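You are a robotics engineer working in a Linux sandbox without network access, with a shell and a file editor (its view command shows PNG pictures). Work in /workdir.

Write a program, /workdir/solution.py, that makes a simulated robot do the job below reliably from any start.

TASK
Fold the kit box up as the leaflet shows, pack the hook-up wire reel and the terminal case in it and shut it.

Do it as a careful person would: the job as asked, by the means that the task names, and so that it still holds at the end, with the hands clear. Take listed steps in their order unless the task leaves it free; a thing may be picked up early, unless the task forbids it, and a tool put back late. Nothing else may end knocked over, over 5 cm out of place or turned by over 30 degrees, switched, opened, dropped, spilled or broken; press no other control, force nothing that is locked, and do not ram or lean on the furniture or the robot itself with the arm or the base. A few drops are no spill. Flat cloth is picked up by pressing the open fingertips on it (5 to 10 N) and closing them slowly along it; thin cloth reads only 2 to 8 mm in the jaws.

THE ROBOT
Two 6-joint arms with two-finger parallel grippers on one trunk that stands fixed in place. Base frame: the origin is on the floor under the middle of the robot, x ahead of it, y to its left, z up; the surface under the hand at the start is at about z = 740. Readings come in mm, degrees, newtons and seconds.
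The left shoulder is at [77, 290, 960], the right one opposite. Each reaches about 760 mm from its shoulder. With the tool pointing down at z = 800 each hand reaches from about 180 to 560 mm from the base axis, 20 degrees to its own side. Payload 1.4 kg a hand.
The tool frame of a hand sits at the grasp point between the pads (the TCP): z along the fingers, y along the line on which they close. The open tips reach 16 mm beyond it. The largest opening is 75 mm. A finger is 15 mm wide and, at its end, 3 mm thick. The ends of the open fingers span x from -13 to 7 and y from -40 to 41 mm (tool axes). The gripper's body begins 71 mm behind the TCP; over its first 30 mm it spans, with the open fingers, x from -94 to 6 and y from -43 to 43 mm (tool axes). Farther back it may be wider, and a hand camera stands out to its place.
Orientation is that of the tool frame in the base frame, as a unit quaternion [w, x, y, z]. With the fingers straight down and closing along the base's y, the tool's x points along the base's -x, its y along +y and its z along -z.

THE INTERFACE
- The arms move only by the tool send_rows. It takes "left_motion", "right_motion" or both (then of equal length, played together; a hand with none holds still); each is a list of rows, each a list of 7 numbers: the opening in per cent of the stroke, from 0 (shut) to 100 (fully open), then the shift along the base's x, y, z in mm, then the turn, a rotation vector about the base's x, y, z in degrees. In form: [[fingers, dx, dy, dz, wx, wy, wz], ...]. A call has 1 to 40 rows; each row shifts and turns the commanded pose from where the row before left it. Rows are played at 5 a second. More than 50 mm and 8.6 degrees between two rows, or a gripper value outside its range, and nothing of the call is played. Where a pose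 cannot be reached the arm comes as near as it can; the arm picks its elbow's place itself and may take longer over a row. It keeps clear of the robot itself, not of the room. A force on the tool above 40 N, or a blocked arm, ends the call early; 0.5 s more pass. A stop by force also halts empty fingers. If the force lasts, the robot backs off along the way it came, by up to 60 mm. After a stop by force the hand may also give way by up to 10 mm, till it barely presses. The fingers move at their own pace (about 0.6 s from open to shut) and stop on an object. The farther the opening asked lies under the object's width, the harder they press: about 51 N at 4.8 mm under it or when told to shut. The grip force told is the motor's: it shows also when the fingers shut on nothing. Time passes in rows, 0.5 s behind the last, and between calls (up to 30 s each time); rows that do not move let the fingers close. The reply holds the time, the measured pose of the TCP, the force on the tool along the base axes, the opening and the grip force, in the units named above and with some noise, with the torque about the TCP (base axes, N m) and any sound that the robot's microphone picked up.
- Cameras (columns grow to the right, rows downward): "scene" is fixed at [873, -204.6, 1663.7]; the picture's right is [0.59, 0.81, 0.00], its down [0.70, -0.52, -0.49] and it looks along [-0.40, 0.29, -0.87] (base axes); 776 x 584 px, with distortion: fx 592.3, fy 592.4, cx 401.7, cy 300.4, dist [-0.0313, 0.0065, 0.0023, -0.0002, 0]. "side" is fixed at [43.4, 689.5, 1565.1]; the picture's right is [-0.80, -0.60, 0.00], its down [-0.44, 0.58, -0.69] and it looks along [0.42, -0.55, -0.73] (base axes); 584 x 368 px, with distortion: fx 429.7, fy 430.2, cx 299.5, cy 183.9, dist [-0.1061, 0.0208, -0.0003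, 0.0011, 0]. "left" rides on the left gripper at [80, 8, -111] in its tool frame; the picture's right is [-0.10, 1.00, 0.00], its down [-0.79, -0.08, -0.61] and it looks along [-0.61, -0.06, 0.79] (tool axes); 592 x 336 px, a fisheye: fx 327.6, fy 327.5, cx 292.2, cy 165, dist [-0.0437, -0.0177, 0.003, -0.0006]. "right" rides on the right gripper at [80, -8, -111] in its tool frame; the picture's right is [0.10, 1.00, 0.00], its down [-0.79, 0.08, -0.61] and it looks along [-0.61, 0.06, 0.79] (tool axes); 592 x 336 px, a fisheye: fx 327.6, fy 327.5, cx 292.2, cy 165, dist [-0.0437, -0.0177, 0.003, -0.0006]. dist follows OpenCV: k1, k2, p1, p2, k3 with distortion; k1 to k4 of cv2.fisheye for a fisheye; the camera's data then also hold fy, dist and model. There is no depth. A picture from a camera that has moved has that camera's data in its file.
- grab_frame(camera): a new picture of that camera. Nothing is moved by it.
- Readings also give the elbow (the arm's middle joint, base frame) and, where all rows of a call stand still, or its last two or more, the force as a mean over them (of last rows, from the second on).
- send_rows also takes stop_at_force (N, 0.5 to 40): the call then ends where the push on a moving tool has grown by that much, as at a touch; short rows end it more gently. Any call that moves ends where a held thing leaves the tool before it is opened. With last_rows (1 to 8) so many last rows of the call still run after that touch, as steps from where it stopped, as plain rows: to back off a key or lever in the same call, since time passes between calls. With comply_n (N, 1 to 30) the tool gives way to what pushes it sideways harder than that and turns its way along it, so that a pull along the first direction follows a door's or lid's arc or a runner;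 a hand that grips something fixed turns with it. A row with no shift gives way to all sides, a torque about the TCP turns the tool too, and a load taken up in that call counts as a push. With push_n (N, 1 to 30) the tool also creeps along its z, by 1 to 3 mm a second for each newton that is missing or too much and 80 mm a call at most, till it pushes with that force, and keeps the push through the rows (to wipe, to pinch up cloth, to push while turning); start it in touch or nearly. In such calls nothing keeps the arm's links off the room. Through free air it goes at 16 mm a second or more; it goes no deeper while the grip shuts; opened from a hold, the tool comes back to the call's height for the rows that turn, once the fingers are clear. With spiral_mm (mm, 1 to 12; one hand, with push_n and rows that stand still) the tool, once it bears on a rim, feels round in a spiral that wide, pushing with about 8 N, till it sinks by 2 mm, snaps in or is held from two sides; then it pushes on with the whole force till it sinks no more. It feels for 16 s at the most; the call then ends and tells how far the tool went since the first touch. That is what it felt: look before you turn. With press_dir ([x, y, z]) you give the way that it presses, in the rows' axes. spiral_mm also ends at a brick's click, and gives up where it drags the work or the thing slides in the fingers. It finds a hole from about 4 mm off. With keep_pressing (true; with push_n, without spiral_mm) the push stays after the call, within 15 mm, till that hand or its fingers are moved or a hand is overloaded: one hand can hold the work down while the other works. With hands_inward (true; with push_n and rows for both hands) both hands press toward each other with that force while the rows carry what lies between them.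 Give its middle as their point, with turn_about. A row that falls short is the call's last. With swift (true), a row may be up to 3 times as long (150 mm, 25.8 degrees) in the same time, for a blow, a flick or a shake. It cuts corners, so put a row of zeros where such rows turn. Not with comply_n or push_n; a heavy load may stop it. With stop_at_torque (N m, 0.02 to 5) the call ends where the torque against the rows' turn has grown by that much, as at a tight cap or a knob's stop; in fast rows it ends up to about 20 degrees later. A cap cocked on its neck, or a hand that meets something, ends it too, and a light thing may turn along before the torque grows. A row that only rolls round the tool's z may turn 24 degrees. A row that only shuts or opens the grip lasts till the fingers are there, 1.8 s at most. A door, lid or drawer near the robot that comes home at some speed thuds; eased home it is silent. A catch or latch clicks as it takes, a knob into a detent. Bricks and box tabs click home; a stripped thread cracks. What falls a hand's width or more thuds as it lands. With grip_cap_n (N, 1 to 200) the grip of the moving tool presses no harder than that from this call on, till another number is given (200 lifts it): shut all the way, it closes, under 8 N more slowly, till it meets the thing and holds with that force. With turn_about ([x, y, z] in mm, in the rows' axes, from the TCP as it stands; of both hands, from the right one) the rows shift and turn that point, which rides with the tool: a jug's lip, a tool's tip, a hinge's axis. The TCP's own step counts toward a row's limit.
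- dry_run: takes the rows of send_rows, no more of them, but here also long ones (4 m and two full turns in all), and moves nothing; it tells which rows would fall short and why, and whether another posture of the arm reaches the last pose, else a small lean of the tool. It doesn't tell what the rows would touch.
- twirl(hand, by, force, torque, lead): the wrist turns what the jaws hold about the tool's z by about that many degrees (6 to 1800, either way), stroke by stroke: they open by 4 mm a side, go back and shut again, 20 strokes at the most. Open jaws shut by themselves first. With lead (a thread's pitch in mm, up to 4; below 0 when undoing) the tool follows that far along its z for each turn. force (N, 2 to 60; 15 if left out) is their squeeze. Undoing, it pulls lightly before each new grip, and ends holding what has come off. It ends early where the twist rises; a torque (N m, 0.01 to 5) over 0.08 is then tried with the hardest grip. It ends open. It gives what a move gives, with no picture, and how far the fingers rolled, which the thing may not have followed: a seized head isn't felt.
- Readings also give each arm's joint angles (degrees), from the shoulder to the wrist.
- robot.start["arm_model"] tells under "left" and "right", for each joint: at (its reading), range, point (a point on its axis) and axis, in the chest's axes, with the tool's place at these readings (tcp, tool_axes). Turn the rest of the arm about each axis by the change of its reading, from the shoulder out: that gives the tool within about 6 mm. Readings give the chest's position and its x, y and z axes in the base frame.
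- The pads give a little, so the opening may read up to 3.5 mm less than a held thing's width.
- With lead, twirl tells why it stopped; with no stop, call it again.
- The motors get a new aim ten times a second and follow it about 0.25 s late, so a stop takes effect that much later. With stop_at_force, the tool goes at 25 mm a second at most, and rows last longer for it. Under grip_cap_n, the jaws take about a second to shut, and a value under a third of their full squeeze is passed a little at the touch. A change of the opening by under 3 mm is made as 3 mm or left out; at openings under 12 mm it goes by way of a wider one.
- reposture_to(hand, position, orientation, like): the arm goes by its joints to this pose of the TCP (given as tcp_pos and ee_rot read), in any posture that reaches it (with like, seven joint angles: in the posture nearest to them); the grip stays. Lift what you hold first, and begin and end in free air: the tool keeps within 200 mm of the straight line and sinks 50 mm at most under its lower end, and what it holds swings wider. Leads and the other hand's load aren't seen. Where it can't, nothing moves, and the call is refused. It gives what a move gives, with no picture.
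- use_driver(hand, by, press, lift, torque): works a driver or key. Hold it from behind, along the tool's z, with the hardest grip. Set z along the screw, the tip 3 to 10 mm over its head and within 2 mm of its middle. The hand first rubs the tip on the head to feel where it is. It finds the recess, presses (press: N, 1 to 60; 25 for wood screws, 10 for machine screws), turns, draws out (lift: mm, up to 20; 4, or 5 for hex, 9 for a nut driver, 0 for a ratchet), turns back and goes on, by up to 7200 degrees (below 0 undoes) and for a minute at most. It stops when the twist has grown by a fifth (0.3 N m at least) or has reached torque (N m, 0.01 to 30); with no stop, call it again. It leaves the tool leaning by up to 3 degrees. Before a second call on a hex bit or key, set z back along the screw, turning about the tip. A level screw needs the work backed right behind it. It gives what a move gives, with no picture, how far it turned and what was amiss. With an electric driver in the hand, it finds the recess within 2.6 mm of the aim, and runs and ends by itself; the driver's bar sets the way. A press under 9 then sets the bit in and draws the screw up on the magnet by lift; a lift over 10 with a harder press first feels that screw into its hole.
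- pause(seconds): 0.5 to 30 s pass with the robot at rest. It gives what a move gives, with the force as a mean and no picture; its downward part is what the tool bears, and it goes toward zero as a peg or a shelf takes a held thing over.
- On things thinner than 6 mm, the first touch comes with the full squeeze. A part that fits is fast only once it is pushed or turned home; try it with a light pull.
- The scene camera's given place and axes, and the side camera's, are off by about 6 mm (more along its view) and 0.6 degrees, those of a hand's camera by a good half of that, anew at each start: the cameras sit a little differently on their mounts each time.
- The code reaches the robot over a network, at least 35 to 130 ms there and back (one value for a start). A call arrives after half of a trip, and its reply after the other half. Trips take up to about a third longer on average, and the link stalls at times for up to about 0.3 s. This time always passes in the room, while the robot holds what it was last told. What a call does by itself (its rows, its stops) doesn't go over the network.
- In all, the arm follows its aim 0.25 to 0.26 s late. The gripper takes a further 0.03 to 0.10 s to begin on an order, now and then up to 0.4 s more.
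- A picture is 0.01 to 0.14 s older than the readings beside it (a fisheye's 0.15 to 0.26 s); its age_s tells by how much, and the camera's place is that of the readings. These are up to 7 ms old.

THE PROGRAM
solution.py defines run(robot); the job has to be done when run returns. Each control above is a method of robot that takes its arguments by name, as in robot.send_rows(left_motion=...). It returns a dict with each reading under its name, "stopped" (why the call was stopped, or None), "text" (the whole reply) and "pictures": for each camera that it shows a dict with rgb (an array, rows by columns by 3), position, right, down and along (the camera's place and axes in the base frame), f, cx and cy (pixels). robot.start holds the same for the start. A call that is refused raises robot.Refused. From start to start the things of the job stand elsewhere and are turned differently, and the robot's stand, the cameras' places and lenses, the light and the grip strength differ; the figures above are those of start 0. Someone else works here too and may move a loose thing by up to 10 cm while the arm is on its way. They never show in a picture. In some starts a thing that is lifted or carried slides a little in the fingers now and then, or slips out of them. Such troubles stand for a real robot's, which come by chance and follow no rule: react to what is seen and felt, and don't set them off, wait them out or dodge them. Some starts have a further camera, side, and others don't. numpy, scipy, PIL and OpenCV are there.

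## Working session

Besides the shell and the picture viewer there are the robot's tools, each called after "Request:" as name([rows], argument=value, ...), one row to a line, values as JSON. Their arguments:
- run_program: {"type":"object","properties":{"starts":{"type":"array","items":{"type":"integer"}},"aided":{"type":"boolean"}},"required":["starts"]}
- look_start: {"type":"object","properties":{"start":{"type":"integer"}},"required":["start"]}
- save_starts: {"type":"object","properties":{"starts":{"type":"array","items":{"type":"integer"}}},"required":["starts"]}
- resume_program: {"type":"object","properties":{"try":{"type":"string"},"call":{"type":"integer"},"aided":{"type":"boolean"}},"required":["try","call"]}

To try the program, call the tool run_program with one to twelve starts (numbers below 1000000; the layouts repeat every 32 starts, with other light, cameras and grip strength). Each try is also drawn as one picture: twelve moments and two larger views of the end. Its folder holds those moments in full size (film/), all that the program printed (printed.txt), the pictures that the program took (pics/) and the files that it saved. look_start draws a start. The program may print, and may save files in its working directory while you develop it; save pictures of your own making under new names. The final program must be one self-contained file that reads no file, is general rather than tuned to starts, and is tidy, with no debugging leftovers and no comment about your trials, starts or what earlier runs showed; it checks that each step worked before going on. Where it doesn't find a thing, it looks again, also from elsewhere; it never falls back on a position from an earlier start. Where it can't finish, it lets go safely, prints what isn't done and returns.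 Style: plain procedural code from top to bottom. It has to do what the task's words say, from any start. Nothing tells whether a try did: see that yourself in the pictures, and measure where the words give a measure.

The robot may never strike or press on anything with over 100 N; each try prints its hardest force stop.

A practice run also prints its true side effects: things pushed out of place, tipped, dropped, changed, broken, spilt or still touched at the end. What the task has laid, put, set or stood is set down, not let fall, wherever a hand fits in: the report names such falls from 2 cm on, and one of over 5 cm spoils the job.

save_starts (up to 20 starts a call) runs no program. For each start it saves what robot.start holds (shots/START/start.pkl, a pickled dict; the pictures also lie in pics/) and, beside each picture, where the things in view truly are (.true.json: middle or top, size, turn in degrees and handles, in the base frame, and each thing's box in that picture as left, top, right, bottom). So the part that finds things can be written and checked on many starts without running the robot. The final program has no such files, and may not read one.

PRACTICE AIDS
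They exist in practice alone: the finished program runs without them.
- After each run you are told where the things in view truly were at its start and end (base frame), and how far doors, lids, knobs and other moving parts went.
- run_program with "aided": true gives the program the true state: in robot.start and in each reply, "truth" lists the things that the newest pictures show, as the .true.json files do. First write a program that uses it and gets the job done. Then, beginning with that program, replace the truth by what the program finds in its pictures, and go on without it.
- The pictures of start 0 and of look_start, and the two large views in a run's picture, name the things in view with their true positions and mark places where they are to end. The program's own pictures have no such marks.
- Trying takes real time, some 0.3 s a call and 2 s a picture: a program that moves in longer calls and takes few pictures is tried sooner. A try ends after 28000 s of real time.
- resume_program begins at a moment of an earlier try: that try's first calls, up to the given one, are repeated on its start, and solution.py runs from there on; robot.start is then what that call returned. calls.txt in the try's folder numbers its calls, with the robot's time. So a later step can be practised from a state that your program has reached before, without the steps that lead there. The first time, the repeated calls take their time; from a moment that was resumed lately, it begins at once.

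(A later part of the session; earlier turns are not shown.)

```bash
cd /workdir; ls; wc core.py task.py dev.py; cat core.py
```

```text
__pycache__
an.py
blk.py
c1.py
cam.py
clear.py
core.py
crop.py
dev.py
exp.py
exp1.py
fake.py
fk.py
fl.py
it.py
kin.py
last.sh
lib.py
log.py
m.png
m1.py
m2.py
mont.py
old
opt1.py
opt2.py
pics
poses.json
runs
scan.py
shots
shots.py
sol_dev.py
sol_lid.py
solution.py
stands.pkl
stands.py
start0
study.py
t1.py
task.py
td.py
v
v.png
vis.py
  618  3791 26116 core.py
  774  4619 33338 task.py
   83   375  4994 dev.py
 1475  8785 64448 total
import re
from types import SimpleNamespace

import cv2
import numpy as np
from scipy.spatial.transform import Rotation

S = SimpleNamespace()
LEFT, RIGHT = 1, -1
NAME = {LEFT: "left", RIGHT: "right"}
TABLE = 740.0
RAD = np.pi / 180


class Setback(Exception):
    """A step has gone wrong; it may be tried again."""


class GiveUp(Exception):
    """The job can't be finished."""


# ---------------------------------------------------------------- geometry

def vec(*a):
    return np.array(a, float)


def unit(a):
    return np.asarray(a, float) / np.linalg.norm(a)


def turn(degrees):
    return Rotation.from_rotvec(np.asarray(degrees, float) * RAD).as_matrix()


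def turn_of(R):
    return Rotation.from_matrix(R).as_rotvec() / RAD


def rx(a):
    return turn([a, 0, 0])


def ry(a):
    return turn([0, a, 0])


def rz(a):
    return turn([0, 0, a])


def cos(a):
    return np.cos(a * RAD)


def sin(a):
    return np.sin(a * RAD)


DOWN = np.diag([-1.0, 1.0, -1.0])
TIP = vec(0, 0, 16)
APEX = vec(5.3, 39.4, 16)

# ---------------------------------------------------------------- the blank


def mirrored(outline):
    return [(u, -v) for u, v in outline[::-1]]


def whole(half):
    return half + mirrored(half)


SIDE = [(63.3, 81.5), (63.3, 129.4), (-63.3, 129.4), (-63.3, 81.5)]
FRONT_EAR = [(-63.3, 127.4), (-103, 127.4), (-122.3, 117.4), (-122.3, 84.2), (-63.3, 84.2)]
BACK_EAR = [(63.3, 84.2), (118.8, 84.2), (118.8, 117), (99, 127.4), (63.3, 127.4)]
WING = [(231, 77), (216.3, 116.9), (166, 116.9), (143, 105.2), (127.6, 92.7), (120.2, 77)]
INNER = [(-121.5, 78), (-166, 75.4), (-166, 62), (-169, 61), (-169, 29), (-166, 28)]
SLOT = [(-62.2, 26.2), (-62.2, 62.8), (-57.6, 62.8), (-57.6, 26.2)]
# panel: parent, point on the crease, axis of the crease, outline, numbers of its cut edges
PANELS = {
    "base": (None, (0, 0), (1, 0), whole([(66.6, 81.5), (-66.6, 81.5)]), []),
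    "left side": ("base", (0, 81.5), (1, 0), SIDE, [1]),
    "right side": ("base", (0, -81.5), (-1, 0), mirrored(SIDE), [1]),
    "left front ear": ("left side", (-63.3, 0), (0, 1), FRONT_EAR, [0, 1, 2, 3]),
    "right front ear": ("right side", (-63.3, 0), (0, 1), mirrored(FRONT_EAR), [0, 1, 2, 3]),
    "left back ear": ("left side", (63.3, 0), (0, -1), BACK_EAR, [0, 1, 2, 3]),
    "right back ear": ("right side", (63.3, 0), (0, -1), mirrored(BACK_EAR), [0, 1, 2, 3]),
    "front wall": ("base", (-66.6, 0), (0, 1), whole([(-66.6, 82), (-114.6, 82)]), [0, 2]),
    "wall top": ("front wall", (-114.6, 0), (0, 1), whole([(-114.6, 78), (-121.5, 78)]), [0, 2]),
    "inner wall": ("wall top", (-121.5, 0), (0, 1), whole(INNER), [0, 1, 3, 5, 7, 9, 10]),
    "back wall": ("base", (66.6, 0), (0, -1), whole([(114.5, 81), (66.6, 81)]), [0, 2]),
    "lid": ("back wall", (114.5, 0), (0, -1), whole([(237.6, 77), (114.5, 77)]), []),
    "left lid wing": ("lid", (0, 77), (1, 0), WING, [0, 1, 2, 3, 4]),
    "right lid wing": ("lid", (0, -77), (-1, 0), mirrored(WING), [0, 1, 2, 3, 4]),
    "lid flap": ("lid", (237.6, 0), (0, -1), whole([(277.5, 61), (237.6, 72)]), [0, 2, 3]),
}
PARTS = list(PANELS)


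def edge_samples():
    """Points along the cut edges: panel, u, v and the edge's direction."""
    rows = []
    for k, (_, _, _, outline, cut) in enumerate(PANELS.values()):
        edges = [(outline[i], outline[(i + 1) % len(outline)]) for i in cut]
        if k == 0:
            edges = [(s[i], s[(i + 1) % 4]) for s in (SLOT, mirrored(SLOT)) for i in range(4)]
        for a, b in edges:
            a, d = vec(*a), vec(*b) - a
            length = np.linalg.norm(d)
            n = max(1, int((length - 2) / 4))
            rows += [[k, *(a + unit(d) * (1 + (length - 2) * (i + 0.5) / n)), *unit(d)] for i in range(n)]
    return np.array(rows)


def half_planes(outline):
    p = cv2.convexHull(np.float32(outline))[:, 0]
    d = np.roll(p, -1, 0) - p
    n = np.c_[d[:, 1], -d[:, 0]] / np.linalg.norm(d, axis=1)[:, None]
    return np.c_[n, (n * p).sum(1)]


def creases_above(part):
    return [] if part == "base" else [part] + creases_above(PANELS[part][0])


SAMPLES = edge_samples()
OWNER = SAMPLES[:, 0].astype(int)
HULLS = [half_planes(p[3]) for p in PANELS.values()]
CARRIES = np.array([[a in creases_above(b) for a in PARTS] for b in PARTS])
CREASE_AT = np.array([[*p[1], 0.0] for p in PANELS.values()])
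CREASE_AXIS = np.array([[*p[2], 0.0] for p in PANELS.values()])


def panel_frames(angles):
    """Rotation and origin of every panel in the box's frame."""
    folds = turn(CREASE_AXIS * angles[:, None])
    Rs, ts = [np.eye(3)], [vec(0, 0, 1.5)]
    for k in range(1, len(PARTS)):
        up = PARTS.index(PANELS[PARTS[k]][0])
        ts.append(ts[up] + Rs[up] @ (CREASE_AT[k] - folds[k] @ CREASE_AT[k]))
        Rs.append(Rs[up] @ folds[k])
    return np.array(Rs), np.array(ts)


# ---------------------------------------------------------------- what is believed
# One Kalman state: for each arm its joint offsets, its stand's shift and its camera's
# mount; then the box's place and turn; then the angle of every crease.

ARM = {LEFT: 0, RIGHT: 15}
BOX = slice(30, 33)
FOLD = slice(33, 33 + len(PARTS))
ARM_SPREAD = [0.7, 0.7, 0.7, 3, 3, 3, 8, 8, 8, 2.5, 2.5, 2.5, 0.35, 0.35, 0.35]


def fold(part):
    return S.x[FOLD][PARTS.index(part)]


def believe(index, value, spread):
    S.x[index] = value
    S.P[index, :] = S.P[:, index] = 0
    S.P[index, index] = spread ** 2


def expect(part, angle, spread):
    believe(FOLD.start + PARTS.index(part), angle, spread)


def doubt_box(mm, degrees):
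    S.P[BOX, BOX] += np.diag([mm, mm, degrees]) ** 2


def box_frame(x=None):
    cx, cy, yaw = (S.x if x is None else x)[BOX]
    return vec(cx, cy, TABLE), rz(yaw)


# ---------------------------------------------------------------- the arms

JOINTS = [0, 1, 3, 4, 5, 6]
STIFFNESS = vec(70, 70, 70, 10, 11, 10) * RAD
FLEX = vec(0.15, 0.05, 0.02, 0.75, 0, 0)
FRICTION = vec(0.25, 0.85, 0.5, 0.42, 0.41, 0.45)
BACKLASH = vec(0.17, 0, 0, 0, 0, 0)


def joint_frames(h, q):
    """TCP, tool axes, and each joint's point and axis, for joint angles in degrees."""
    arm = S.arm[h]
    R, t, points, axes = np.eye(3), np.zeros(3), [], []
    for point, axis, Q in zip(arm.points, arm.axes, turn(arm.axes * (q - arm.at)[:, None])):
        points.append(R @ point + t)
        axes.append(R @ axis)
        t, R = t + R @ (point - Q @ point), R @ Q
    return R @ arm.tcp + t, R @ arm.tool, np.array(points), np.array(axes)


def forward(h, q):
    """Pose of the point between the fingertips, and its Jacobian (mm and degrees by degrees)."""
    p, R, points, axes = joint_frames(h, q)
    p = p + R @ TIP
    return p, R, np.vstack([np.cross(axes, p - points).T * RAD, axes.T])


def inverse(h, p, R, q):
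    """Joint angles near q for a pose of the fingertips, and how far they miss it."""
    scale = vec(1, 1, 1, 5, 5, 5)
    for _ in range(30):
        p0, R0, J = forward(h, q)
        miss = np.r_[p - p0, turn_of(R @ R0.T)] * scale
        if np.abs(miss).max() < 0.005:
            break
        J = J * scale[:, None]
        step = np.linalg.solve(J.T @ J + 0.002 * np.eye(6), J.T @ miss)
        q = q + step * min(1, 20 / np.abs(step).max())
    return q, np.linalg.norm(miss)


def read_pose(h):
    w, x, y, z = S.reply[NAME[h] + "_ee_rot"]
    R = Rotation.from_quat([x, y, z, w]).as_matrix()
    return vec(*S.reply[NAME[h] + "_tcp_pos"]) + R @ TIP, R


def read_joints(h):
    return inverse(h, *read_pose(h), vec(*S.reply[NAME[h] + "_joint angles"])[JOINTS])[0]


def true_pose(h, q, x=None):
    """Where the fingertips really are when the motors read q."""
    x = (S.x if x is None else x)[ARM[h]:]
    p, R, _ = forward(h, q + x[:6] - S.arm[h].slack)
    return p + x[6:9], R


def width_of(h):
    return S.reply[NAME[h] + "_gripper_width"]


def take_readings(h):
    """Makes the measured pose the wanted one, as the robot does after a stop."""
    arm = S.arm[h]
    arm.q, arm.sent = read_joints(h), read_pose(h)
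    arm.wrench, arm.slack = np.zeros(6), np.zeros(6)


def set_up(robot):
    S.robot, S.reply, S.arm, S.tint = robot, robot.start, {}, {}
    S.x = np.zeros(FOLD.stop)
    S.P = np.diag(np.r_[ARM_SPREAD, ARM_SPREAD, 10, 10, 3, np.full(len(PARTS), 0.01)] ** 2)
    chest = vec(*robot.start["chest position"])
    for h, name in NAME.items():
        model = robot.start["arm_model"][name]
        axes = np.array(model["axis"])[JOINTS]
        S.arm[h] = SimpleNamespace(
            at=vec(*model["at"])[JOINTS], range=np.array(model["range"])[JOINTS],
            points=np.array(model["point"])[JOINTS] + chest, axes=axes / np.linalg.norm(axes, axis=1)[:, None],
            tcp=vec(*model["tcp"]) + chest, tool=Rotation.from_matrix(np.array(model["tool_axes"]).T).as_matrix(),
            width=min(75.0, width_of(h)), heading=np.zeros(6), looked_from=np.zeros(6), adrift=False)
        take_readings(h)


def way(point, R, width, force=(0, 0, 0), finger=0, torque=(0, 0, 0), side=LEFT, frame=None):
    """A waypoint, given in the box's frame and mirrored for side=RIGHT.

    point is the middle between the fingertips, or the tip of finger +1 or -1; force acts there."""
    origin, B = frame or box_frame()
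    M = np.diag([1.0, side, 1.0])
    lever = R @ vec(0, finger * width / 2, 0)
    torque = np.cross(lever / 1000, force) + torque
    return (origin + B @ M @ (point - lever), B @ M @ R @ M, width,
            np.r_[B @ M @ force, side * B @ M @ torque])


ROOM = (np.zeros(3), np.eye(3))


def here(h):
    arm = S.arm[h]
    return (*true_pose(h, arm.q), arm.width, arm.wrench)


def rows_to(h, p, R, width, wrench):
    """Rows that aim the soft joints past a pose by their friction and by the load they are to bear."""
    arm, x = S.arm[h], S.x[ARM[h]:]
    before = arm.q + x[:6] - arm.slack
    q, miss = inverse(h, p - x[6:9], R, before)
    if miss > 2 or np.any(q - x[:6] < arm.range[:, 0] - 3) or np.any(q - x[:6] > arm.range[:, 1] + 3):
        raise Setback(f"the {NAME[h]} hand can't reach {p.round()}")
    J = forward(h, q)[2]
    torque = J[:3].T @ wrench[:3] / RAD / 1000 + J[3:].T @ wrench[3:]
    arm.heading = np.clip(arm.heading + (q - before) / 0.1, -1, 1)
    arm.slack = FLEX * torque + BACKLASH * np.tanh((torque + 0.3 * arm.heading) / 0.1)
    arm.q, arm.width, arm.wrench = q - x[:6] + arm.slack, width, wrench
    p, R, _ = forward(h, arm.q + FRICTION * arm.heading + torque / STIFFNESS)
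    shift = p - R @ TIP - (arm.sent[0] - arm.sent[1] @ TIP)
    row = np.r_[width / 0.75, shift, turn_of(R @ arm.sent[1].T)]
    arm.sent = p, R
    return row


def plan_rows(paths, speed, spin, ramp):
    """The rows of each hand, and for each row the number of the waypoint it heads for."""
    rows, legs_of = {h: [] for h in paths}, []
    for leg, goals in enumerate(zip(*paths.values())):
        legs = {h: (here(h), goal) for h, goal in zip(paths, goals)}
        n = max(int(np.ceil(max(np.linalg.norm(b[0] - a[0]) / speed, np.linalg.norm(turn_of(b[1] @ a[1].T)) / spin,
                                np.linalg.norm(b[3][:3] - a[3][:3]) / ramp, 1e-3))) for a, b in legs.values())
        for t in np.arange(1, n + 1) / n:
            step = {h: rows_to(h, a[0] + (b[0] - a[0]) * t, turn(turn_of(b[1] @ a[1].T) * t) @ a[1],
                               a[2] + (b[2] - a[2]) * t, a[3] + (b[3] - a[3]) * t) for h, (a, b) in legs.items()}
            parts = 1 + int(max(max(np.linalg.norm(r[1:4]) / 48, np.linalg.norm(r[4:]) / 8.3) for r in step.values()))
            legs_of += [leg] * parts
            for h, r in step.items():
                rows[h] += [[float(np.clip(r[0], 0, 100)), *(r[1:] / parts).tolist()]] * parts
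    return rows, legs_of


def move(paths, speed=25, spin=6, ramp=4, rest=0, carrying=False, **options):
    """Moves one hand or both along waypoints; speed, spin and ramp are mm, degrees and N a row."""
    before = {h: dict(vars(S.arm[h])) for h in paths}
    try:
        rows, legs_of = plan_rows(paths, speed, spin, ramp)
    except Setback:
        for h in paths:
            vars(S.arm[h]).update(before[h])
        raise
    for h in paths:
        rows[h] += [rows[h][-1][:1] + [0.0] * 6] * rest
    for first in range(0, len(legs_of) + rest, 40):
        S.reply = S.robot.send_rows(**{NAME[h] + "_motion": r[first:first + 40] for h, r in rows.items()}, **options)
        trouble = S.reply["stopped"] or ("a pose is out of reach" if "out of reach" in S.reply["text"] else None)
        if trouble:
            for h in paths:
                take_readings(h)
                S.arm[h].adrift, S.arm[h].width = True, rows[h][first][0] * 0.75
            row = re.search(r"stopped in row (\d+)", S.reply["text"])
            if carrying or "left the tool" not in trouble or not row:
                raise Setback(trouble)
            leg = legs_of[min(first + int(row[1]), len(legs_of)) - 1]
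            return move({h: path[leg:] for h, path in paths.items()}, speed, spin, ramp, rest, **options)


def resync(h):
    """After a stop, in free air, makes the robot's commanded pose agree with ours again."""
    if S.arm[h].adrift:
        p, R = S.arm[h].sent
        S.reply = S.robot.reposture_to(hand=NAME[h], position=(p - R @ TIP).tolist(), like=S.reply[NAME[h] + "_joint angles"],
                                       orientation=np.roll(Rotation.from_matrix(R).as_quat(), 1).tolist())
        S.arm[h].adrift = False


def lag(h):
    """How far the fingertips are from where they are wanted, in the box's frame."""
    return box_frame()[1].T @ (true_pose(h, read_joints(h))[0] - here(h)[0])


# ---------------------------------------------------------------- seeing

def lens(cam, X):
    x, y, z = X[..., 0], X[..., 1], X[..., 2]
    k = cam["dist"]
    if cam["model"] == "fisheye":
        r = np.hypot(x, y) + 1e-9
        th = np.minimum(np.arctan2(r, z), 1.4)
        d = th * np.polyval([k[3], k[2], k[1], k[0], 1], th * th) / r
        a, b = x * d, y * d
    else:
        x, y = x / z, y / z
        r2 = x * x + y * y
        s = np.polyval([k[4], k[1], k[0], 1], r2)
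        a = x * s + 2 * k[2] * x * y + k[3] * (r2 + 2 * x * x)
        b = y * s + k[2] * (r2 + 2 * y * y) + 2 * k[3] * x * y
    return np.stack([cam["f"] * a + cam["cx"], cam["fy"] * b + cam["cy"]], -1)


def picture(source):
    """A new picture of a hand's camera or of a fixed one, white-balanced on the blue table."""
    name = NAME.get(source, source)
    cam = dict(S.robot.grab_frame(camera=name)["pictures"][name], hand=source if source in NAME else None)
    cam["eye"] = vec(*cam["position"])
    cam["axes"] = Rotation.from_matrix(np.array([cam["right"], cam["down"], cam["along"]]).T).as_matrix()
    cam["soft"] = cv2.GaussianBlur(cam["rgb"].astype(np.float32), (0, 0), 0.7)
    if cam["hand"]:
        p, R = read_pose(source)
        cam.update(q=read_joints(source), mount=(R.T @ (cam["eye"] - p), R.T @ cam["axes"]), width=width_of(source))
    if name not in S.tint:
        colours = seen_at(cam, cam["soft"], grid((260, 700, 10), (-400, 400, 10), (TABLE, TABLE, 1))[None])[0]
        colours = colours[(colours.max(1) > 70) & (colours.max(1) < 250)]
        warm = colours[:, 0] / colours[:, 2]
        table = np.median(colours[warm <= np.percentile(warm, 35)], 0)
        S.tint[name] = np.float32(vec(0.8, 1, 1.11) * table[1] / table)
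    cam["soft"] *= S.tint[name]
    cam.update(colour_maps(cam["soft"]))
    return cam


def colour_maps(rgb):
    """Where a picture shows the table, the card, something white and something red."""
    red, green, blue = np.moveaxis(rgb, -1, 0)
    warm = (red - blue) / (red + blue + 10)
    table = (warm < -0.08) & (green > 1.12 * red) & (green > 40)
    level = np.median(green[table]) if table.any() else 130
    maps = dict(table=table, card=(warm > 0.13) & (warm < 0.5) & (green > blue) & (green > 0.66 * red) & (red > 45),
                white=(warm > -0.08) & (warm < 0.13) & (green > 0.75 * level), red=(red > 1.55 * green) & (red > 60))
    return {name: cv2.GaussianBlur(np.float32(m), (0, 0), 1) for name, m in maps.items()}


def grid(*ranges):
    return np.stack(np.meshgrid(*[np.arange(a, b + step / 2, step) for a, b, step in ranges]), -1).reshape(-1, len(ranges))


def seen_at(cam, image, points):
    """What an image holds at rows of points in the room; zero out of view."""
    eye, axes = camera_in_room(cam, S.x)
    rays = (points - eye) @ axes
    px = np.float32(lens(cam, rays))
    px[rays[..., 2] < 0.45 * np.linalg.norm(rays, axis=-1)] = -9
    return cv2.remap(image, px, None, cv2.INTER_LINEAR)


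def placed(points, poses):
    """Points of a thing on the table, for each of its poses (x, y, turn)."""
    c, s, (u, v, z) = cos(poses[:, 2:]), sin(poses[:, 2:]), points.T
    return np.dstack([poses[:, :1] + c * u - s * v, poses[:, 1:2] + s * u + c * v, TABLE + z + 0 * c])


def search(cam, marks, middle, span, step):
    """The pose in which a thing's marks (points, colour, weight) best suit a picture, and its score."""
    span, step = vec(*span), vec(*step)
    for _ in range(3):
        poses = middle + grid(*zip(-span, span, step))
        score = np.concatenate([sum(weight * seen_at(cam, cam[colour], placed(points, some)).mean(1) for points, colour, weight in marks)
                                for some in np.array_split(poses, len(poses) // 5000 + 1)])
        middle, span, step = poses[score.argmax()], step * (span > 0), step / 3
    return middle, score.max()


def mount_of(cam, x):
    x = x[ARM[cam["hand"]]:]
    return cam["mount"][0] + x[9:12], turn(x[12:15]) @ cam["mount"][1]


def camera_in_room(cam, x):
    if not cam["hand"]:
        return cam["eye"], cam["axes"]
    p, R = true_pose(cam["hand"], cam["q"], x)
    eye, axes = mount_of(cam, x)
    return p + R @ eye, R @ axes


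def camera_in_box(cam, x):
    (origin, B), (eye, axes) = box_frame(x), camera_in_room(cam, x)
    return B.T @ (eye - origin), B.T @ axes


def find_fingertips(cam):
    """Fixes a hand camera's mount by the two open fingertips, seen against the card."""
    def predict(x):
        eye, axes = mount_of(cam, x)
        return lens(cam, (np.array([APEX * [1, -1, 1], APEX]) - TIP - eye) @ axes).ravel()

    seen = []
    for px in predict(S.x).reshape(2, 2):
        x0, y0 = np.int32(px) - [35, 28]
        light = cv2.resize(cam["soft"][y0:y0 + 70, x0:x0 + 70].max(2), None, fx=4, fy=4)
        dark, bright = np.percentile(light[180:], 8), np.median(light[:100])
        _, labels, stats, _ = cv2.connectedComponentsWithStats(np.uint8(light < (dark + bright) / 2))
        if bright < 1.7 * dark or len(stats) < 2:
            return False
        ys, xs = np.nonzero(labels == 1 + np.argmax(stats[1:, 4]))
        top = ys < ys.min() + 12
        seen += [x0 + xs[top].mean() / 4 - 0.375, y0 + ys[top].mean() / 4 - 0.375]
    miss = seen - predict(S.x)
    H = np.array([predict(S.x + 0.1 * e) - predict(S.x) for e in np.eye(len(S.x))]).T / 0.1
    spread = H @ S.P @ H.T + 0.8 ** 2 * np.eye(4)
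    if miss @ np.linalg.solve(spread, miss) > 25:
        return False
    gain = S.P @ H.T @ np.linalg.inv(spread)
    S.x, S.P = S.x + gain @ miss, S.P - gain @ H @ S.P
    return True


def covered(Rs, ts, eye, P, own):
    """Which points have another panel in front of them, and which have one behind them."""
    front, behind = np.zeros(len(P), bool), np.zeros(len(P), bool)
    for k, hull in enumerate(HULLS):
        e = Rs[k].T @ (eye - ts[k])
        D = (P - ts[k]) @ Rs[k] - e
        t = (np.sign(e[2]) * 1.5 - e[2]) / np.where(abs(D[:, 2]) < 1e-6, 1e-6, D[:, 2])
        hit = (((e[:2] + D[:, :2] * t[:, None]) @ hull[:, :2].T - hull[:, 2]).max(1) < 0.5) & (own != k) & (t > 0)
        front |= hit & (t < 0.99)
        behind |= hit & (t > 1.01)
    return front, behind


def edges_in_view(cam, eye, axes, angles):
    """The edge samples that a camera should show, with their pixels and outward normals."""
    Rs, ts = panel_frames(angles)
    R = Rs[OWNER]
    face = np.sign(((eye - ts[OWNER]) * R[:, :, 2]).sum(1))
    local = np.c_[SAMPLES[:, 1:3], 1.5 * face]
    P = np.einsum("nij,nj->ni", R, local) + ts[OWNER]
    along = np.einsum("nij,nj->ni", R[:, :, :2], SAMPLES[:, 3:5])
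    px = lens(cam, (P - eye) @ axes)
    d = lens(cam, (P + along - eye) @ axes) - px
    out = lens(cam, (P + np.cross(along, R[:, :, 2]) - eye) @ axes) - px
    normal = np.c_[d[:, 1], -d[:, 0]] / (np.linalg.norm(d, axis=1)[:, None] + 1e-9)
    normal *= np.sign((normal * out).sum(1))[:, None]
    sight = (eye - P) / np.linalg.norm(eye - P, axis=1)[:, None]
    front, behind = covered(Rs, ts, eye, P, OWNER)
    ok = ~front & np.all((px > 3) & (px < vec(*cam["rgb"].shape[1::-1]) - 4), axis=1)
    ok &= (abs((sight * R[:, :, 2]).sum(1)) > 0.15) & (((P - eye) @ axes)[:, 2] > 20)
    return SimpleNamespace(owner=OWNER[ok], local=local[ok], px=px[ok], normal=normal[ok], on_card=behind[ok])


def seek_edges(cam, view, reach):
    """Searches along each normal for the card's edge; gives where it is and whether it was found."""
    steps = np.arange(-reach - 5, reach + 6)
    X = np.float32(view.px[:, None] + view.normal[:, None] * steps[None, :, None])
    across = np.float32(view.normal[:, ::-1] * [1, -1])[:, None]
    red, green, blue = np.moveaxis(sum(
        cv2.remap(cam["soft"], X + across * j, None, cv2.INTER_LINEAR, borderMode=cv2.BORDER_REPLICATE)
        for j in (-1, 0, 1)) / 3, 2, 0)
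    warm = (red - blue) / (red + blue + 10)
    card = (warm > 0.11) & (warm < 0.5) & (green > blue) & (green > 0.66 * red) & (red > 45)
    finger = (warm < 0.11) & (warm > -0.07) & (red + green + blue < 200)
    tone = red - 0.4 * blue

    def at(A, j):
        return A[:, 5 + j:len(steps) - 5 + j]

    drop = (at(tone, -1) - at(tone, 1)) / (at(tone, -3) + 15)
    drop = np.where(view.on_card[:, None], np.maximum(drop, -0.7 * drop), drop)
    drop = drop * (at(card, -3) & ~(at(finger, 3) & at(finger, 5)))
    best = np.argmax(drop * np.exp(-0.5 * (steps[5:-5] / (0.9 * reach)) ** 2), 1)
    i, j = np.arange(len(best)), np.clip(best, 1, 2 * reach - 1)
    a, b, c = drop[i, j - 1], drop[i, j], drop[i, j + 1]
    offset = j - reach + np.clip(0.5 * (a - c) / np.minimum(a - 2 * b + c, -1e-6), -1, 1)
    return view.px + view.normal * offset[:, None], (b > 0.12) & (best == j)


def fit_box(cam, reaches, wobble, pose):
    """Fits the box's edges in a picture, starting from a pose. Gives the new state, its covariance and the edges that match."""
    n = len(S.x)
    prior = np.zeros((n + 6, n + 6))
    prior[:n, :n] = S.P
    prior[n:, n:] = np.diag(np.repeat([0.4, 0.08] if cam["hand"] else [6, 0.6], 3) * wobble) ** 2
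    weight0, x0 = np.linalg.inv(prior), np.r_[S.x, np.zeros(6)]

    def camera(x):
        eye, axes = camera_in_box(cam, x)
        return eye + x[n:n + 3], turn(x[n + 3:]) @ axes

    x, moves = x0.copy(), np.zeros((6, n + 6))
    x[BOX] = pose
    eye, axes = camera(x)
    for i in [*range(FOLD.start), *range(n, n + 6)]:
        e, a = camera(x + 0.01 * np.eye(n + 6)[i])
        moves[:, i] = np.r_[e - eye, turn_of(a @ axes.T)] / 0.01
    for reach in reaches:
        view = edges_in_view(cam, *camera(x), x[FOLD])
        if len(view.px) < 10:
            return S.x, S.P, view.owner[:0], view.owner
        seen, found = seek_edges(cam, view, reach)
        for _ in range(4):
            (eye, axes), (Rs, ts) = camera(x), panel_frames(x[FOLD])
            P = np.einsum("nij,nj->ni", Rs[view.owner], view.local) + ts[view.owner]
            px = lens(cam, (P - eye) @ axes)
            miss = ((seen - px) * view.normal).sum(1)
            G = np.stack([((lens(cam, (P + 0.1 * e - eye) @ axes) - px) * view.normal).sum(1) for e in np.eye(3)], 1) / 0.1
            H = -np.c_[G, np.cross(P - eye, G) * RAD] @ moves
            pivots, hinges = np.einsum("kij,kj->ki", Rs, CREASE_AT) + ts, np.einsum("kij,kj->ki", Rs, CREASE_AXIS)
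            H[:, FOLD] = (np.cross(P[:, None] - pivots, G[:, None]) * hinges).sum(2) * CARRIES[view.owner] * RAD
            w = found / (1 + (miss / (reach / 4)) ** 2) / (0.4 * reach) ** 2
            weight = weight0 + H.T @ (H * w[:, None])
            x = x + np.linalg.solve(weight, H.T @ (w * miss) + weight0 @ (x0 - x))
    cam["fitted"] = camera(x)
    return x[:n], np.linalg.inv(weight)[:n, :n], view.owner[found & (abs(miss) < 1.5)], view.owner


NEAR, WIDE = (12, 8, 5, 3, 3), (30, 20, 12, 8, 5, 3, 3)
FACES = np.array([[k, *p, 0] for k, hull in enumerate(HULLS) for p in grid((-160, 272, 18), (-117, 117, 18))
                  if (hull[:, :2] @ p - hull[:, 2]).max() < -2])


def box_marks():
    (Rs, ts), owner = panel_frames(S.x[FOLD]), FACES[:, 0].astype(int)
    points = np.einsum("nij,nj->ni", Rs[owner], FACES[:, 1:]) + ts[owner]
    return [(points, "card", 1), (points, "table", -1)]


def share_off_box(cam):
    """How much of the believed box lies over bare table in a picture."""
    points = placed(box_marks()[0][0], S.x[None, BOX])
    card, table = (seen_at(cam, cam[colour], points).sum() for colour in ("card", "table"))
    return table / (card + table + 1)


def look(h, reaches=NEAR, span=(110, 110, 30)):
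    """Takes a picture with a hand's camera and corrects the state by it; seeks the box if it isn't where believed."""
    cam, arm, first = picture(h), S.arm[h], ARM[h]
    drift = np.minimum(abs(cam["q"] - arm.looked_from), 40) * vec(0.001, 0.001, 0.001, 0.004, 0.004, 0.004)
    S.P[first:first + 6, first:first + 6] += np.diag(drift ** 2)
    arm.looked_from, wobble = cam["q"], 1 + np.linalg.norm(arm.wrench[:3]) / 4
    fit = fit_box(cam, reaches, wobble, S.x[BOX])
    if share_off_box(cam) > 0.08 or len(fit[2]) < 0.22 * len(fit[3]):
        pose, sure = search(cam, box_marks(), S.x[BOX], span, (14, 14, 6))[0], S.P.copy()
        doubt_box(np.linalg.norm((pose - S.x[BOX])[:2]), abs(pose[2] - S.x[BOX][2]))
        fit = max(fit, *(fit_box(cam, WIDE, wobble, start) for start in (pose, S.x[BOX])), key=lambda found: len(found[2]))
        S.P = sure
    if len(fit[2]) < 0.12 * len(fit[3]) + 5:
        raise Setback("the box doesn't look as it should")
    S.x, S.P, cam["matched"], cam["expected"] = fit
    return cam
```

```bash
cd /workdir; sed -n 1,420p task.py
```

```text
from core import *

REEL, CASE = "hook-up wire reel", "terminal case"


def part(side, name):
    return f"{NAME[side]} {name}"


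def lean(out=0, back=0, roll=0):
    """Tool axes for the left hand: its top leans out to its own side and back toward the robot,
    and its body is rolled toward the other hand."""
    return rx(-out) @ ry(-back) @ rz(-roll) @ DOWN


def corner_drop(R, width=0):
    """How far the lowest corner of the fingertips lies under their middle."""
    return 5.5 * abs(R[2, 0]) + (width / 2 + 3) * abs(R[2, 1])


def park(h):
    return way(vec(280, 300, 930), DOWN, 75, side=h, frame=ROOM)


def raised(h, mm):
    p, R, width, _ = here(h)
    return p + [0, 0, mm], R, width, np.zeros(6)


def lift_off(h):
    move({h: [raised(h, 0), raised(h, 90)]})
    resync(h)


def check_pinch(h):
    if not 1 < width_of(h) < 5:
        raise Setback(f"the {NAME[h]} hand has no hold of the card")


def bench(x, rightmost=-75):
    """The box's place at a distance x: as near the middle as the clutter on the table leaves room for box and hands."""
    ys = np.arange(rightmost, 31, 5)
    u, v = S.clutter[:, 0] - x, S.clutter[:, 1] - ys[:, None]
    in_the_way = (u < 300) & (v > -290) & (v < np.interp(u, [140, 160, 250, 270], [180, 140, 140, 100]))
    return vec(x, ys[np.argmin(in_the_way.sum(1) + abs(ys + 15) / 10)], 0)


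# ---------------------------------------------------------------- looking round

def find_blank():
    """Looks over the table with both hands, and gives the pictures."""
    cams = []
    S.x[BOX] = 420, 0, 0
    doubt_box(100, 30)
    for spot in ((280, 300, 930), (260, 130, 980)):
        move({h: [way(vec(*spot), DOWN, 75, side=h, frame=ROOM)] for h in NAME}, speed=35, rest=1)
        cams += [picture(h) for h in NAME]
    pose, score = max((search(cam, box_marks(), S.x[BOX], (180, 270, 60), (18, 18, 7.5)) for cam in cams), key=lambda found: found[1])
    if score < 0.4:
        raise Setback("the blank isn't to be seen")
    S.x[BOX] = pose
    for h in NAME:
        look(h, WIDE)
    S.overview = cams


def survey():
    """Sees the blank from several sides with each hand, to learn where the hands really are."""
    frame = vec(*np.clip(S.x[BOX][:2], (380, -25), (410, 0)), TABLE), np.eye(3)
    for h in NAME:
        move({-h: [park(-h)], h: [way(vec(0, 0, 150), lean(back=10), 75, side=h, frame=frame)]}, speed=35, rest=1)
        find_fingertips(look(h, WIDE))
        for p, R in (((-30, 40, 90), lean(20, 0, 80)), ((20, 0, 70), lean(8, 25, -20)), ((-40, 0, 70), lean(25, 10, 30))):
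            move({h: [way(vec(*p), R, 75, side=h, frame=frame)]}, speed=35, spin=8, rest=1)
            find_fingertips(look(h))
    move({h: [park(h)] for h in NAME}, speed=35)


def map_clutter():
    """Notes the spots of the table that no picture shows as free."""
    spots = grid((450, 760, 10), (-380, 220, 10), (TABLE, TABLE, 1))
    free = np.max([seen_at(cam, cam["table"] + cam["card"], spots[None])[0] for cam in S.overview], 0) > 0.4
    for pose in S.item.values():
        free |= np.linalg.norm(spots[:, :2] - pose[:2], axis=1) < 60
    S.clutter = spots[~free]
    note(f"clutter {len(S.clutter)} bench {bench(345)} {bench(448)}")


# ---------------------------------------------------------------- the reel and the case

def ring(radius):
    around = np.arange(0, 360, 20)
    return np.c_[radius * cos(around), radius * sin(around), np.full(len(around), 18)]


def frame_of(u, v):
    points = grid((-u, u, u / 2), (-v, v, v / 3), (18, 18, 1))
    return points[(abs(points[:, 0]) > u - 1) | (abs(points[:, 1]) > v - 1)]


MARKS = {REEL: [(ring(22.5), "white", 1), (ring(29.5), "white", -1), (ring(22.5), "red", -2)],
         CASE: [(frame_of(13.5, 22.5), "white", 0.5), (frame_of(18, 27), "red", 0.5), (frame_of(18, 27), "white", -0.3)]}
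THICKNESS = {REEL: 52, CASE: 40}


def seek_item(name, cams, middle, span):
    """Where an item lies (x, y, turn), or None."""
    pose, score = max((search(cam, MARKS[name], vec(*middle[:2], 0), (*span, 90 * (name == CASE)), (4, 4, 12)) for cam in cams),
                      key=lambda found: found[1])
    return vec(*pose[:2], (pose[2] + 90) % 180 - 90) if score > 0.5 else None


def find_item(name, cams):
    S.item[name] = seek_item(name, cams, (390, 0), (160, 500))
    return S.item[name] is not None


def over_item(h, pose, width, height, down=0):
    """A waypoint with the jaws across an item's short side."""
    return way(vec(0, 0, 5.5 + height), lean(out=12, roll=90), width, (0, 0, -down), side=h, frame=(vec(*pose[:2], TABLE), rz(pose[2])))


def handy(h, pose, free):
    """An item's pose with the turn that suits the wrist: any turn if that is free, else its own or the opposite one."""
    bearing = np.arctan2(h * pose[1] - 290, pose[0] - 77) / RAD
    return vec(*pose[:2], h * (max(0, bearing + 35) if free else (h * pose[2] - bearing + 15) % 180 + bearing - 15))


def pick(h, name):
    """Looks at an item from close by, takes it and lifts it a little."""
    pose = S.item[name]
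    move({h: [over_item(h, handy(h, pose, True), 75, 120)]}, speed=35, spin=8, rest=1)
    for height, span in ((65, 130), (30, 40)):
        pose = seek_item(name, [picture(h)], pose, (span, span))
        if pose is None:
            raise Setback(f"the {name} isn't where it was")
        S.item[name] = pose = handy(h, pose, name == REEL)
        note(f"{name} {pose}")
        move({h: [over_item(h, pose, 75, height)]}, spin=8, rest=1)
    move({h: [over_item(h, pose, 75, 0)]}, speed=8, rest=1)
    move({h: [over_item(h, pose, THICKNESS[name] - 12, 0)]}, rest=4)
    move({h: [over_item(h, pose, THICKNESS[name] - 12, 15)]}, speed=10, carrying=True)
    check_held(h, name)


def check_held(h, name):
    if abs(width_of(h) - THICKNESS[name] + 2) > 5:
        raise Setback(f"the {name} isn't in the hand")


def put(h, name, pose, floor, height):
    """Carries the held item at a height to a pose, and sets it down."""
    grip = THICKNESS[name] - 12
    move({h: [raised(h, height - 15), over_item(h, pose, grip, height)]}, spin=8, carrying=True)
    check_held(h, name)
    move({h: [over_item(h, pose, grip, floor + 10)]}, speed=12, carrying=True)
    move({h: [over_item(h, pose, grip, floor), over_item(h, pose, grip, floor, 2)]}, speed=4, rest=1, carrying=True)
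    move({h: [over_item(h, pose, THICKNESS[name] + 16, floor, 1)]}, rest=2)
    move({h: [over_item(h, pose, THICKNESS[name] + 16, 40), over_item(h, pose, THICKNESS[name] + 16, 110)]}, speed=18, rest=1)
    S.item[name] = pose


def find_items():
    S.item = {}
    for name in (REEL, CASE):
        if not find_item(name, S.overview):
            raise Setback(f"the {name} isn't to be seen")
        note(f"{name} {S.item[name]}")


def clear_items():
    """Moves the reel and the case out of the way of the blank and the hands."""
    for name in (REEL, CASE):
        x, y, _ = S.item[name]
        h = LEFT if y > S.x[BOX][1] else RIGHT
        aside = max(h * bench(345)[1], h * bench(448)[1], h * S.x[BOX][1] - 15) + 235
        if h * y < aside - 10 or x > 345:
            pick(h, name)
            put(h, name, handy(h, vec(300, h * (aside + 15)), True), 0, 30)
            move({h: [park(h)]}, speed=35, spin=8)


def pack(name):
    h = LEFT if S.item[name][1] > S.x[BOX][1] else RIGHT
    move({-h: [park(-h)]}, speed=35, spin=8)
    pick(h, name)
    origin, B = box_frame()
    put(h, name, vec(*(origin + B @ vec(-5, 32 * h, 0))[:2], S.x[BOX][2]), 3, 68)
    probe("packed")


def pack_reel():
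    pack(REEL)


def pack_case():
    pack(CASE)


# ---------------------------------------------------------------- the tray

def centre_blank():
    """Slides the blank under two fingertips to where both hands reach all of it."""
    def finger(h, spot, height, force=(0, 0, 0)):
        away = spot - S.arm[h].points[0]
        R = turn(unit([away[1], -away[0], 0]) * np.interp(np.linalg.norm(away[:2]), [300, 500], [8, 26])) @ DOWN
        return way(spot + [0, 0, height + corner_drop(R)], R, 0, force, frame=ROOM)

    for _ in range(16):
        (origin, B), off = box_frame(), bench(345) - S.x[BOX]
        if np.linalg.norm(off[:2]) < 7 and abs(off[2]) < 4:
            return
        grips = {h: vec(np.clip(385 - origin[0], -35, 30), 85 * h, 3) for h in NAME}
        spots = {h: origin + B @ g for h, g in grips.items()}
        off *= min(1, 35 / max(np.linalg.norm([*off[:2], 0] + (rz(off[2]) - np.eye(3)) @ B @ g) for g in grips.values()))
        shifts = {h: [*off[:2], 0] + (rz(off[2]) - np.eye(3)) @ B @ g for h, g in grips.items()}
        ends = {h: spots[h] + shifts[h] * (1.25 + 8 / (np.linalg.norm(shifts[h]) + 2)) for h in NAME}
        pull = {h: 3.5 * shifts[h] / (np.linalg.norm(shifts[h]) + 2) - [0, 0, 6] for h in NAME}
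        move({h: [finger(h, spots[h], 60), finger(h, spots[h], 10)] for h in NAME})
        move({h: [finger(h, spots[h], 0), finger(h, spots[h], 0, pull[h]), finger(h, ends[h], 0, pull[h]),
                  finger(h, ends[h], 0)] for h in NAME}, speed=6)
        move({h: [finger(h, ends[h], 90)] for h in NAME}, rest=1)
        S.x[BOX] += off
        doubt_box(8, 3)
        look(LEFT, WIDE)
        look(RIGHT)
    raise Setback("the blank doesn't slide into reach")


def press_base(h, force, spot=(3, 16)):
    """Holds the base down with the shut fingertips."""
    R = lean(out=28, back=10)
    spot = vec(*spot, 3 + corner_drop(R))
    move({h: [way(spot + [0, 0, 80], R, 0, side=h), way(spot + [0, 0, 10], R, 0, side=h)]})
    move({h: [way(spot, R, 0, side=h), way(spot, R, 0, (0, 0, -force), side=h)]}, speed=5)


def set_after(angle):
    """The angle that a crease springs back to from a fold this far."""
    return 0.55 * (angle - 10)


def on_side(angle, r):
    """A point on the left side's outer face, and the directions along it and across it."""
    radial, normal = vec(0, cos(angle), sin(angle)), vec(0, -sin(angle), cos(angle))
    return vec(0, 81.5, 1.5) + r * radial - 1.5 * normal, radial, normal


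def prise_side(h):
    """Lifts a flat side by the friction of one pad on its edge, till its crease takes a set."""
    R = lean(out=8)

    def pad(angle, push=0, lift=0, gap=0, height=0):
        point, radial, normal = on_side(angle, 48 + gap)
        return way(point + [0, 0, height], R, 40, lift * normal - push * radial, 1, side=h)

    move({h: [pad(0, gap=8, height=70), pad(0, gap=8, height=14)]}, rest=1)
    look(h)
    move({h: [pad(0, 0, -6, gap=8)]}, speed=5, rest=1)
    move({h: [pad(0, 1, -3), pad(0, 11.5, -2.5)]}, speed=5, rest=1)
    reached = 10
    for stages in ([(7, 11.5, 2), (14, 11.5, 4)], [(21, 11.5, 6)], [(27, 11.5, 6)]):
        move({h: [pad(*stage) for stage in stages]}, speed=5, rest=1)
        note(f"prise {stages[-1]}", h)
        if h * lag(h)[1] < -15:
            break
        reached = stages[-1][0] + lag(h)[2] / (48 * RAD)
    probe("prised")
    move({h: [pad(18, 3.8), pad(15, gap=12)]}, speed=5)
    expect(part(h, "side"), max(0, set_after(reached)), 3)
    move({h: [pad(12, gap=12, height=30)]}, rest=1)
    look(h, WIDE)


def bend_side(h, goal, hold=0):
    """Bends a side that stands clear of the table over to an angle, suiting the push to how far the finger trails."""
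    R, start = lean(out=25), fold(part(h, "side"))
    depth = min(16, (on_side(start, 48)[0][2] - 1.3) / cos(25))

    def pad(angle, force, push=0, gap=0):
        point, radial, normal = on_side(angle, 48)
        point = point - depth * (vec(0, sin(25), cos(25)) if angle < 65 else radial)
        force *= np.interp(angle, [55, 70], [1 - depth / 48, 1])
        return way(point + [0, gap, 0], R, 35, force * normal - radial * np.interp(angle, [10, 30, 60], [push, push / 2, 0]), 1, side=h)

    down = -3 * (depth < 12)
    move({h: [pad(start, 0, gap=12), pad(start, down, gap=12), pad(start, down / 2, 4.5)]}, speed=8, rest=1)
    angle, force, yields = start, 162 / (48 - depth), max(0, start) / 0.55 + 10
    for end in [a for a in (100, 125) if a < goal] + [goal]:
        arc = np.linspace(angle, end, int((end - angle) / 10) + 2)[1:]
        move({h: [pad(a, force * min(1, (a - start) / (yields - start)), 4.5) for a in arc]}, speed=7, rest=1)
        trail = -lag(h) @ box_frame()[1].T @ unit(here(h)[3][:3])
        note(f"swing {end:.0f} force {force:.1f} trail {trail:.1f}", h)
        if abs(trail) > 15:
            raise Setback("the finger has lost the side")
        angle, force = end, max(0.3, force + 0.1 * trail)
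    if hold:
        move({h: [pad(goal, hold)]}, ramp=2)
        S.robot.pause(seconds=7)
    probe("over")
    back = set_after(goal) * (1.16 if hold else 1)
    move({h: [pad(a, 180 / (48 - depth) * (a - back) / (goal - back)) for a in np.linspace(goal, back, 5)[1:]] + [pad(back - 8, 0, gap=12)]}, speed=12)
    expect(part(h, "side"), back, 5)


def view_side(h):
    move({h: [raised(h, 30), way(vec(0, 110, 90), lean(out=35, roll=80), 75, side=h)]}, spin=8, rest=1)
    doubt_box(2, 1)
    look(h, WIDE)


def fold_side(h):
    move({h: [way(vec(0, 130, 110), lean(out=8), 40, side=h)]})
    press_base(-h, 18)
    prise_side(h)
    bend_side(h, 60)
    look(h, WIDE)
    bend_side(h, 142, hold=11)
    for ear in ("front ear", "back ear"):
        expect(part(h, ear), -8, 3)
    view_side(h)
    lift_off(-h)


def fold_sides():
    for h in (LEFT, RIGHT):
        fold_side(h)


def bulge(R, normal, rise):
    """How far the shut fingers stand out from their tips' middle toward a wall that reaches up by rise."""
    corners = np.array([[x, y, 0] for x in (-5.5, 5.5) for y in (-3, 3)]) @ R.T
    edges = np.array([[-0.76, 0, -1], [-0.76, 0, -1], [0, -0.28, -1], [0, 0.28, -1]]) @ R.T
    return (np.r_[corners, corners + edges * (rise - corners[:, 2:]) / edges[:, 2:]] @ normal).max()


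def push_ear(h, end):
    """Swings the ear at the front (end=-1) or back (end=1) of a side inward.

    The finger begins low on the ear, where it doesn't tip the side over."""
    name = part(h, "front ear" if end < 0 else "back ear")
    start = fold(name)

    def tip(angle, force, gap=0, height=0):
        R = lean(out=np.interp(angle, [40, 130], [30, 10]), back=np.interp(angle, [20, 80], [12, 33] if end < 0 else [15, 0]),
                 roll=15 * (end > 0))
        radial, normal = vec(end * cos(angle), -sin(angle), 0), vec(-end * sin(angle), -cos(angle), 0)
        z = np.interp(angle, [0, 30, 70, 100], [9, 15, 26, 29] if end < 0 else [9, 13, 19, 22])
        point = vec(63.3 * end, 82, z + height) + 45 * radial - (1.5 + bulge(R, normal, 45 - z) + gap) * normal
        return way(point, R, 0, force * (normal + radial * np.interp(angle, [90, 120], [0, 0.6])), side=h)

    move({h: [tip(start, 0, 15, 60), tip(start, 0, 15, 10), tip(start, 0, 10)]}, speed=15, spin=8)
    move({h: [tip(a, 2 if a < 30 else 1.2) for a in (10, 25, 40, 50, 65, 75, 90, 100, 110, 120, 130, 140, 147 - 3 * end) if a > start]}, speed=7, rest=1)
    S.robot.pause(seconds=6)
    probe("held")
    move({h: [tip(a, 0) for a in (125, 103, 86)] + [tip(86, 0, 6, 50)]}, speed=12)
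    expect(name, 88, 5)


def right_side(h):
    """Stands a side upright again that its ears have drawn outward."""
    R = lean(out=30, back=12)
    move({h: [way(vec(-15, 110, 80), R, 0, side=h), way(vec(-15, 110, 36), R, 0, side=h)]}, speed=15, spin=8)
    move({h: [way(vec(-15, 85, 36), R, 0, (0, -2.5, 0), side=h)]}, speed=7, rest=1)
    move({h: [way(vec(-15, 105, 40), R, 0, side=h)]}, speed=10)


def fold_ears(end):
    for h in (RIGHT, LEFT):
        move({h: [way(vec(0, 130, 110), lean(out=27), 0, side=h)]})
        press_base(-h, 14)
        push_ear(h, end)
        right_side(h)
        view_side(h)
        lift_off(-h)


def back_ears():
    fold_ears(1)


def front_ears():
    fold_ears(-1)


def shift_tray(h, to):
    """Takes the tray by one side and sets it down elsewhere."""
    out = 90 - fold(part(h, "side"))

    def jaws(width, height=0):
        return way(vec(0, 81.5 + (20 + height) * sin(out), 20 + height), lean(out=out, back=10), width, side=h)

    move({-h: [park(-h)], h: [jaws(26, 100)]}, spin=8)
    move({h: [jaws(26, 50)]}, rest=1)
    look(h)
    move({h: [jaws(26)]}, speed=10)
    move({h: [jaws(0)]}, rest=4)
    lifted = jaws(0, 3)
    S.x[BOX] = to
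    move({h: [lifted, jaws(0, 3), jaws(0)]}, speed=8, rest=1)
    move({h: [jaws(26), jaws(26), jaws(26, 10), jaws(26, 100)]}, rest=1)
    doubt_box(3, 2)
    look(h, WIDE)


def shift_out():
    shift_tray(RIGHT, bench(425))


def tip_tray():
    """Tips the tray forward by one side, so that the table starts the front wall's fold."""
    h, out = RIGHT, 90 - fold("right side")
    grip, crease = vec(-42, 81.5 + 14 * sin(out), 14), vec(-66.6, 81.5, 1.5)

    def tipped(angle, width=0, force=0, torque=0, height=0):
        Q = ry(-angle)
        lever, F = Q @ (grip - crease), vec(0, 0, -force)
        return way(crease + lever + [0, height * sin(out), height], Q @ ry(12) @ lean(out=out), width, F,
                   torque=np.cross(-lever / 1000, F) - [0, torque, 0], side=h)
```

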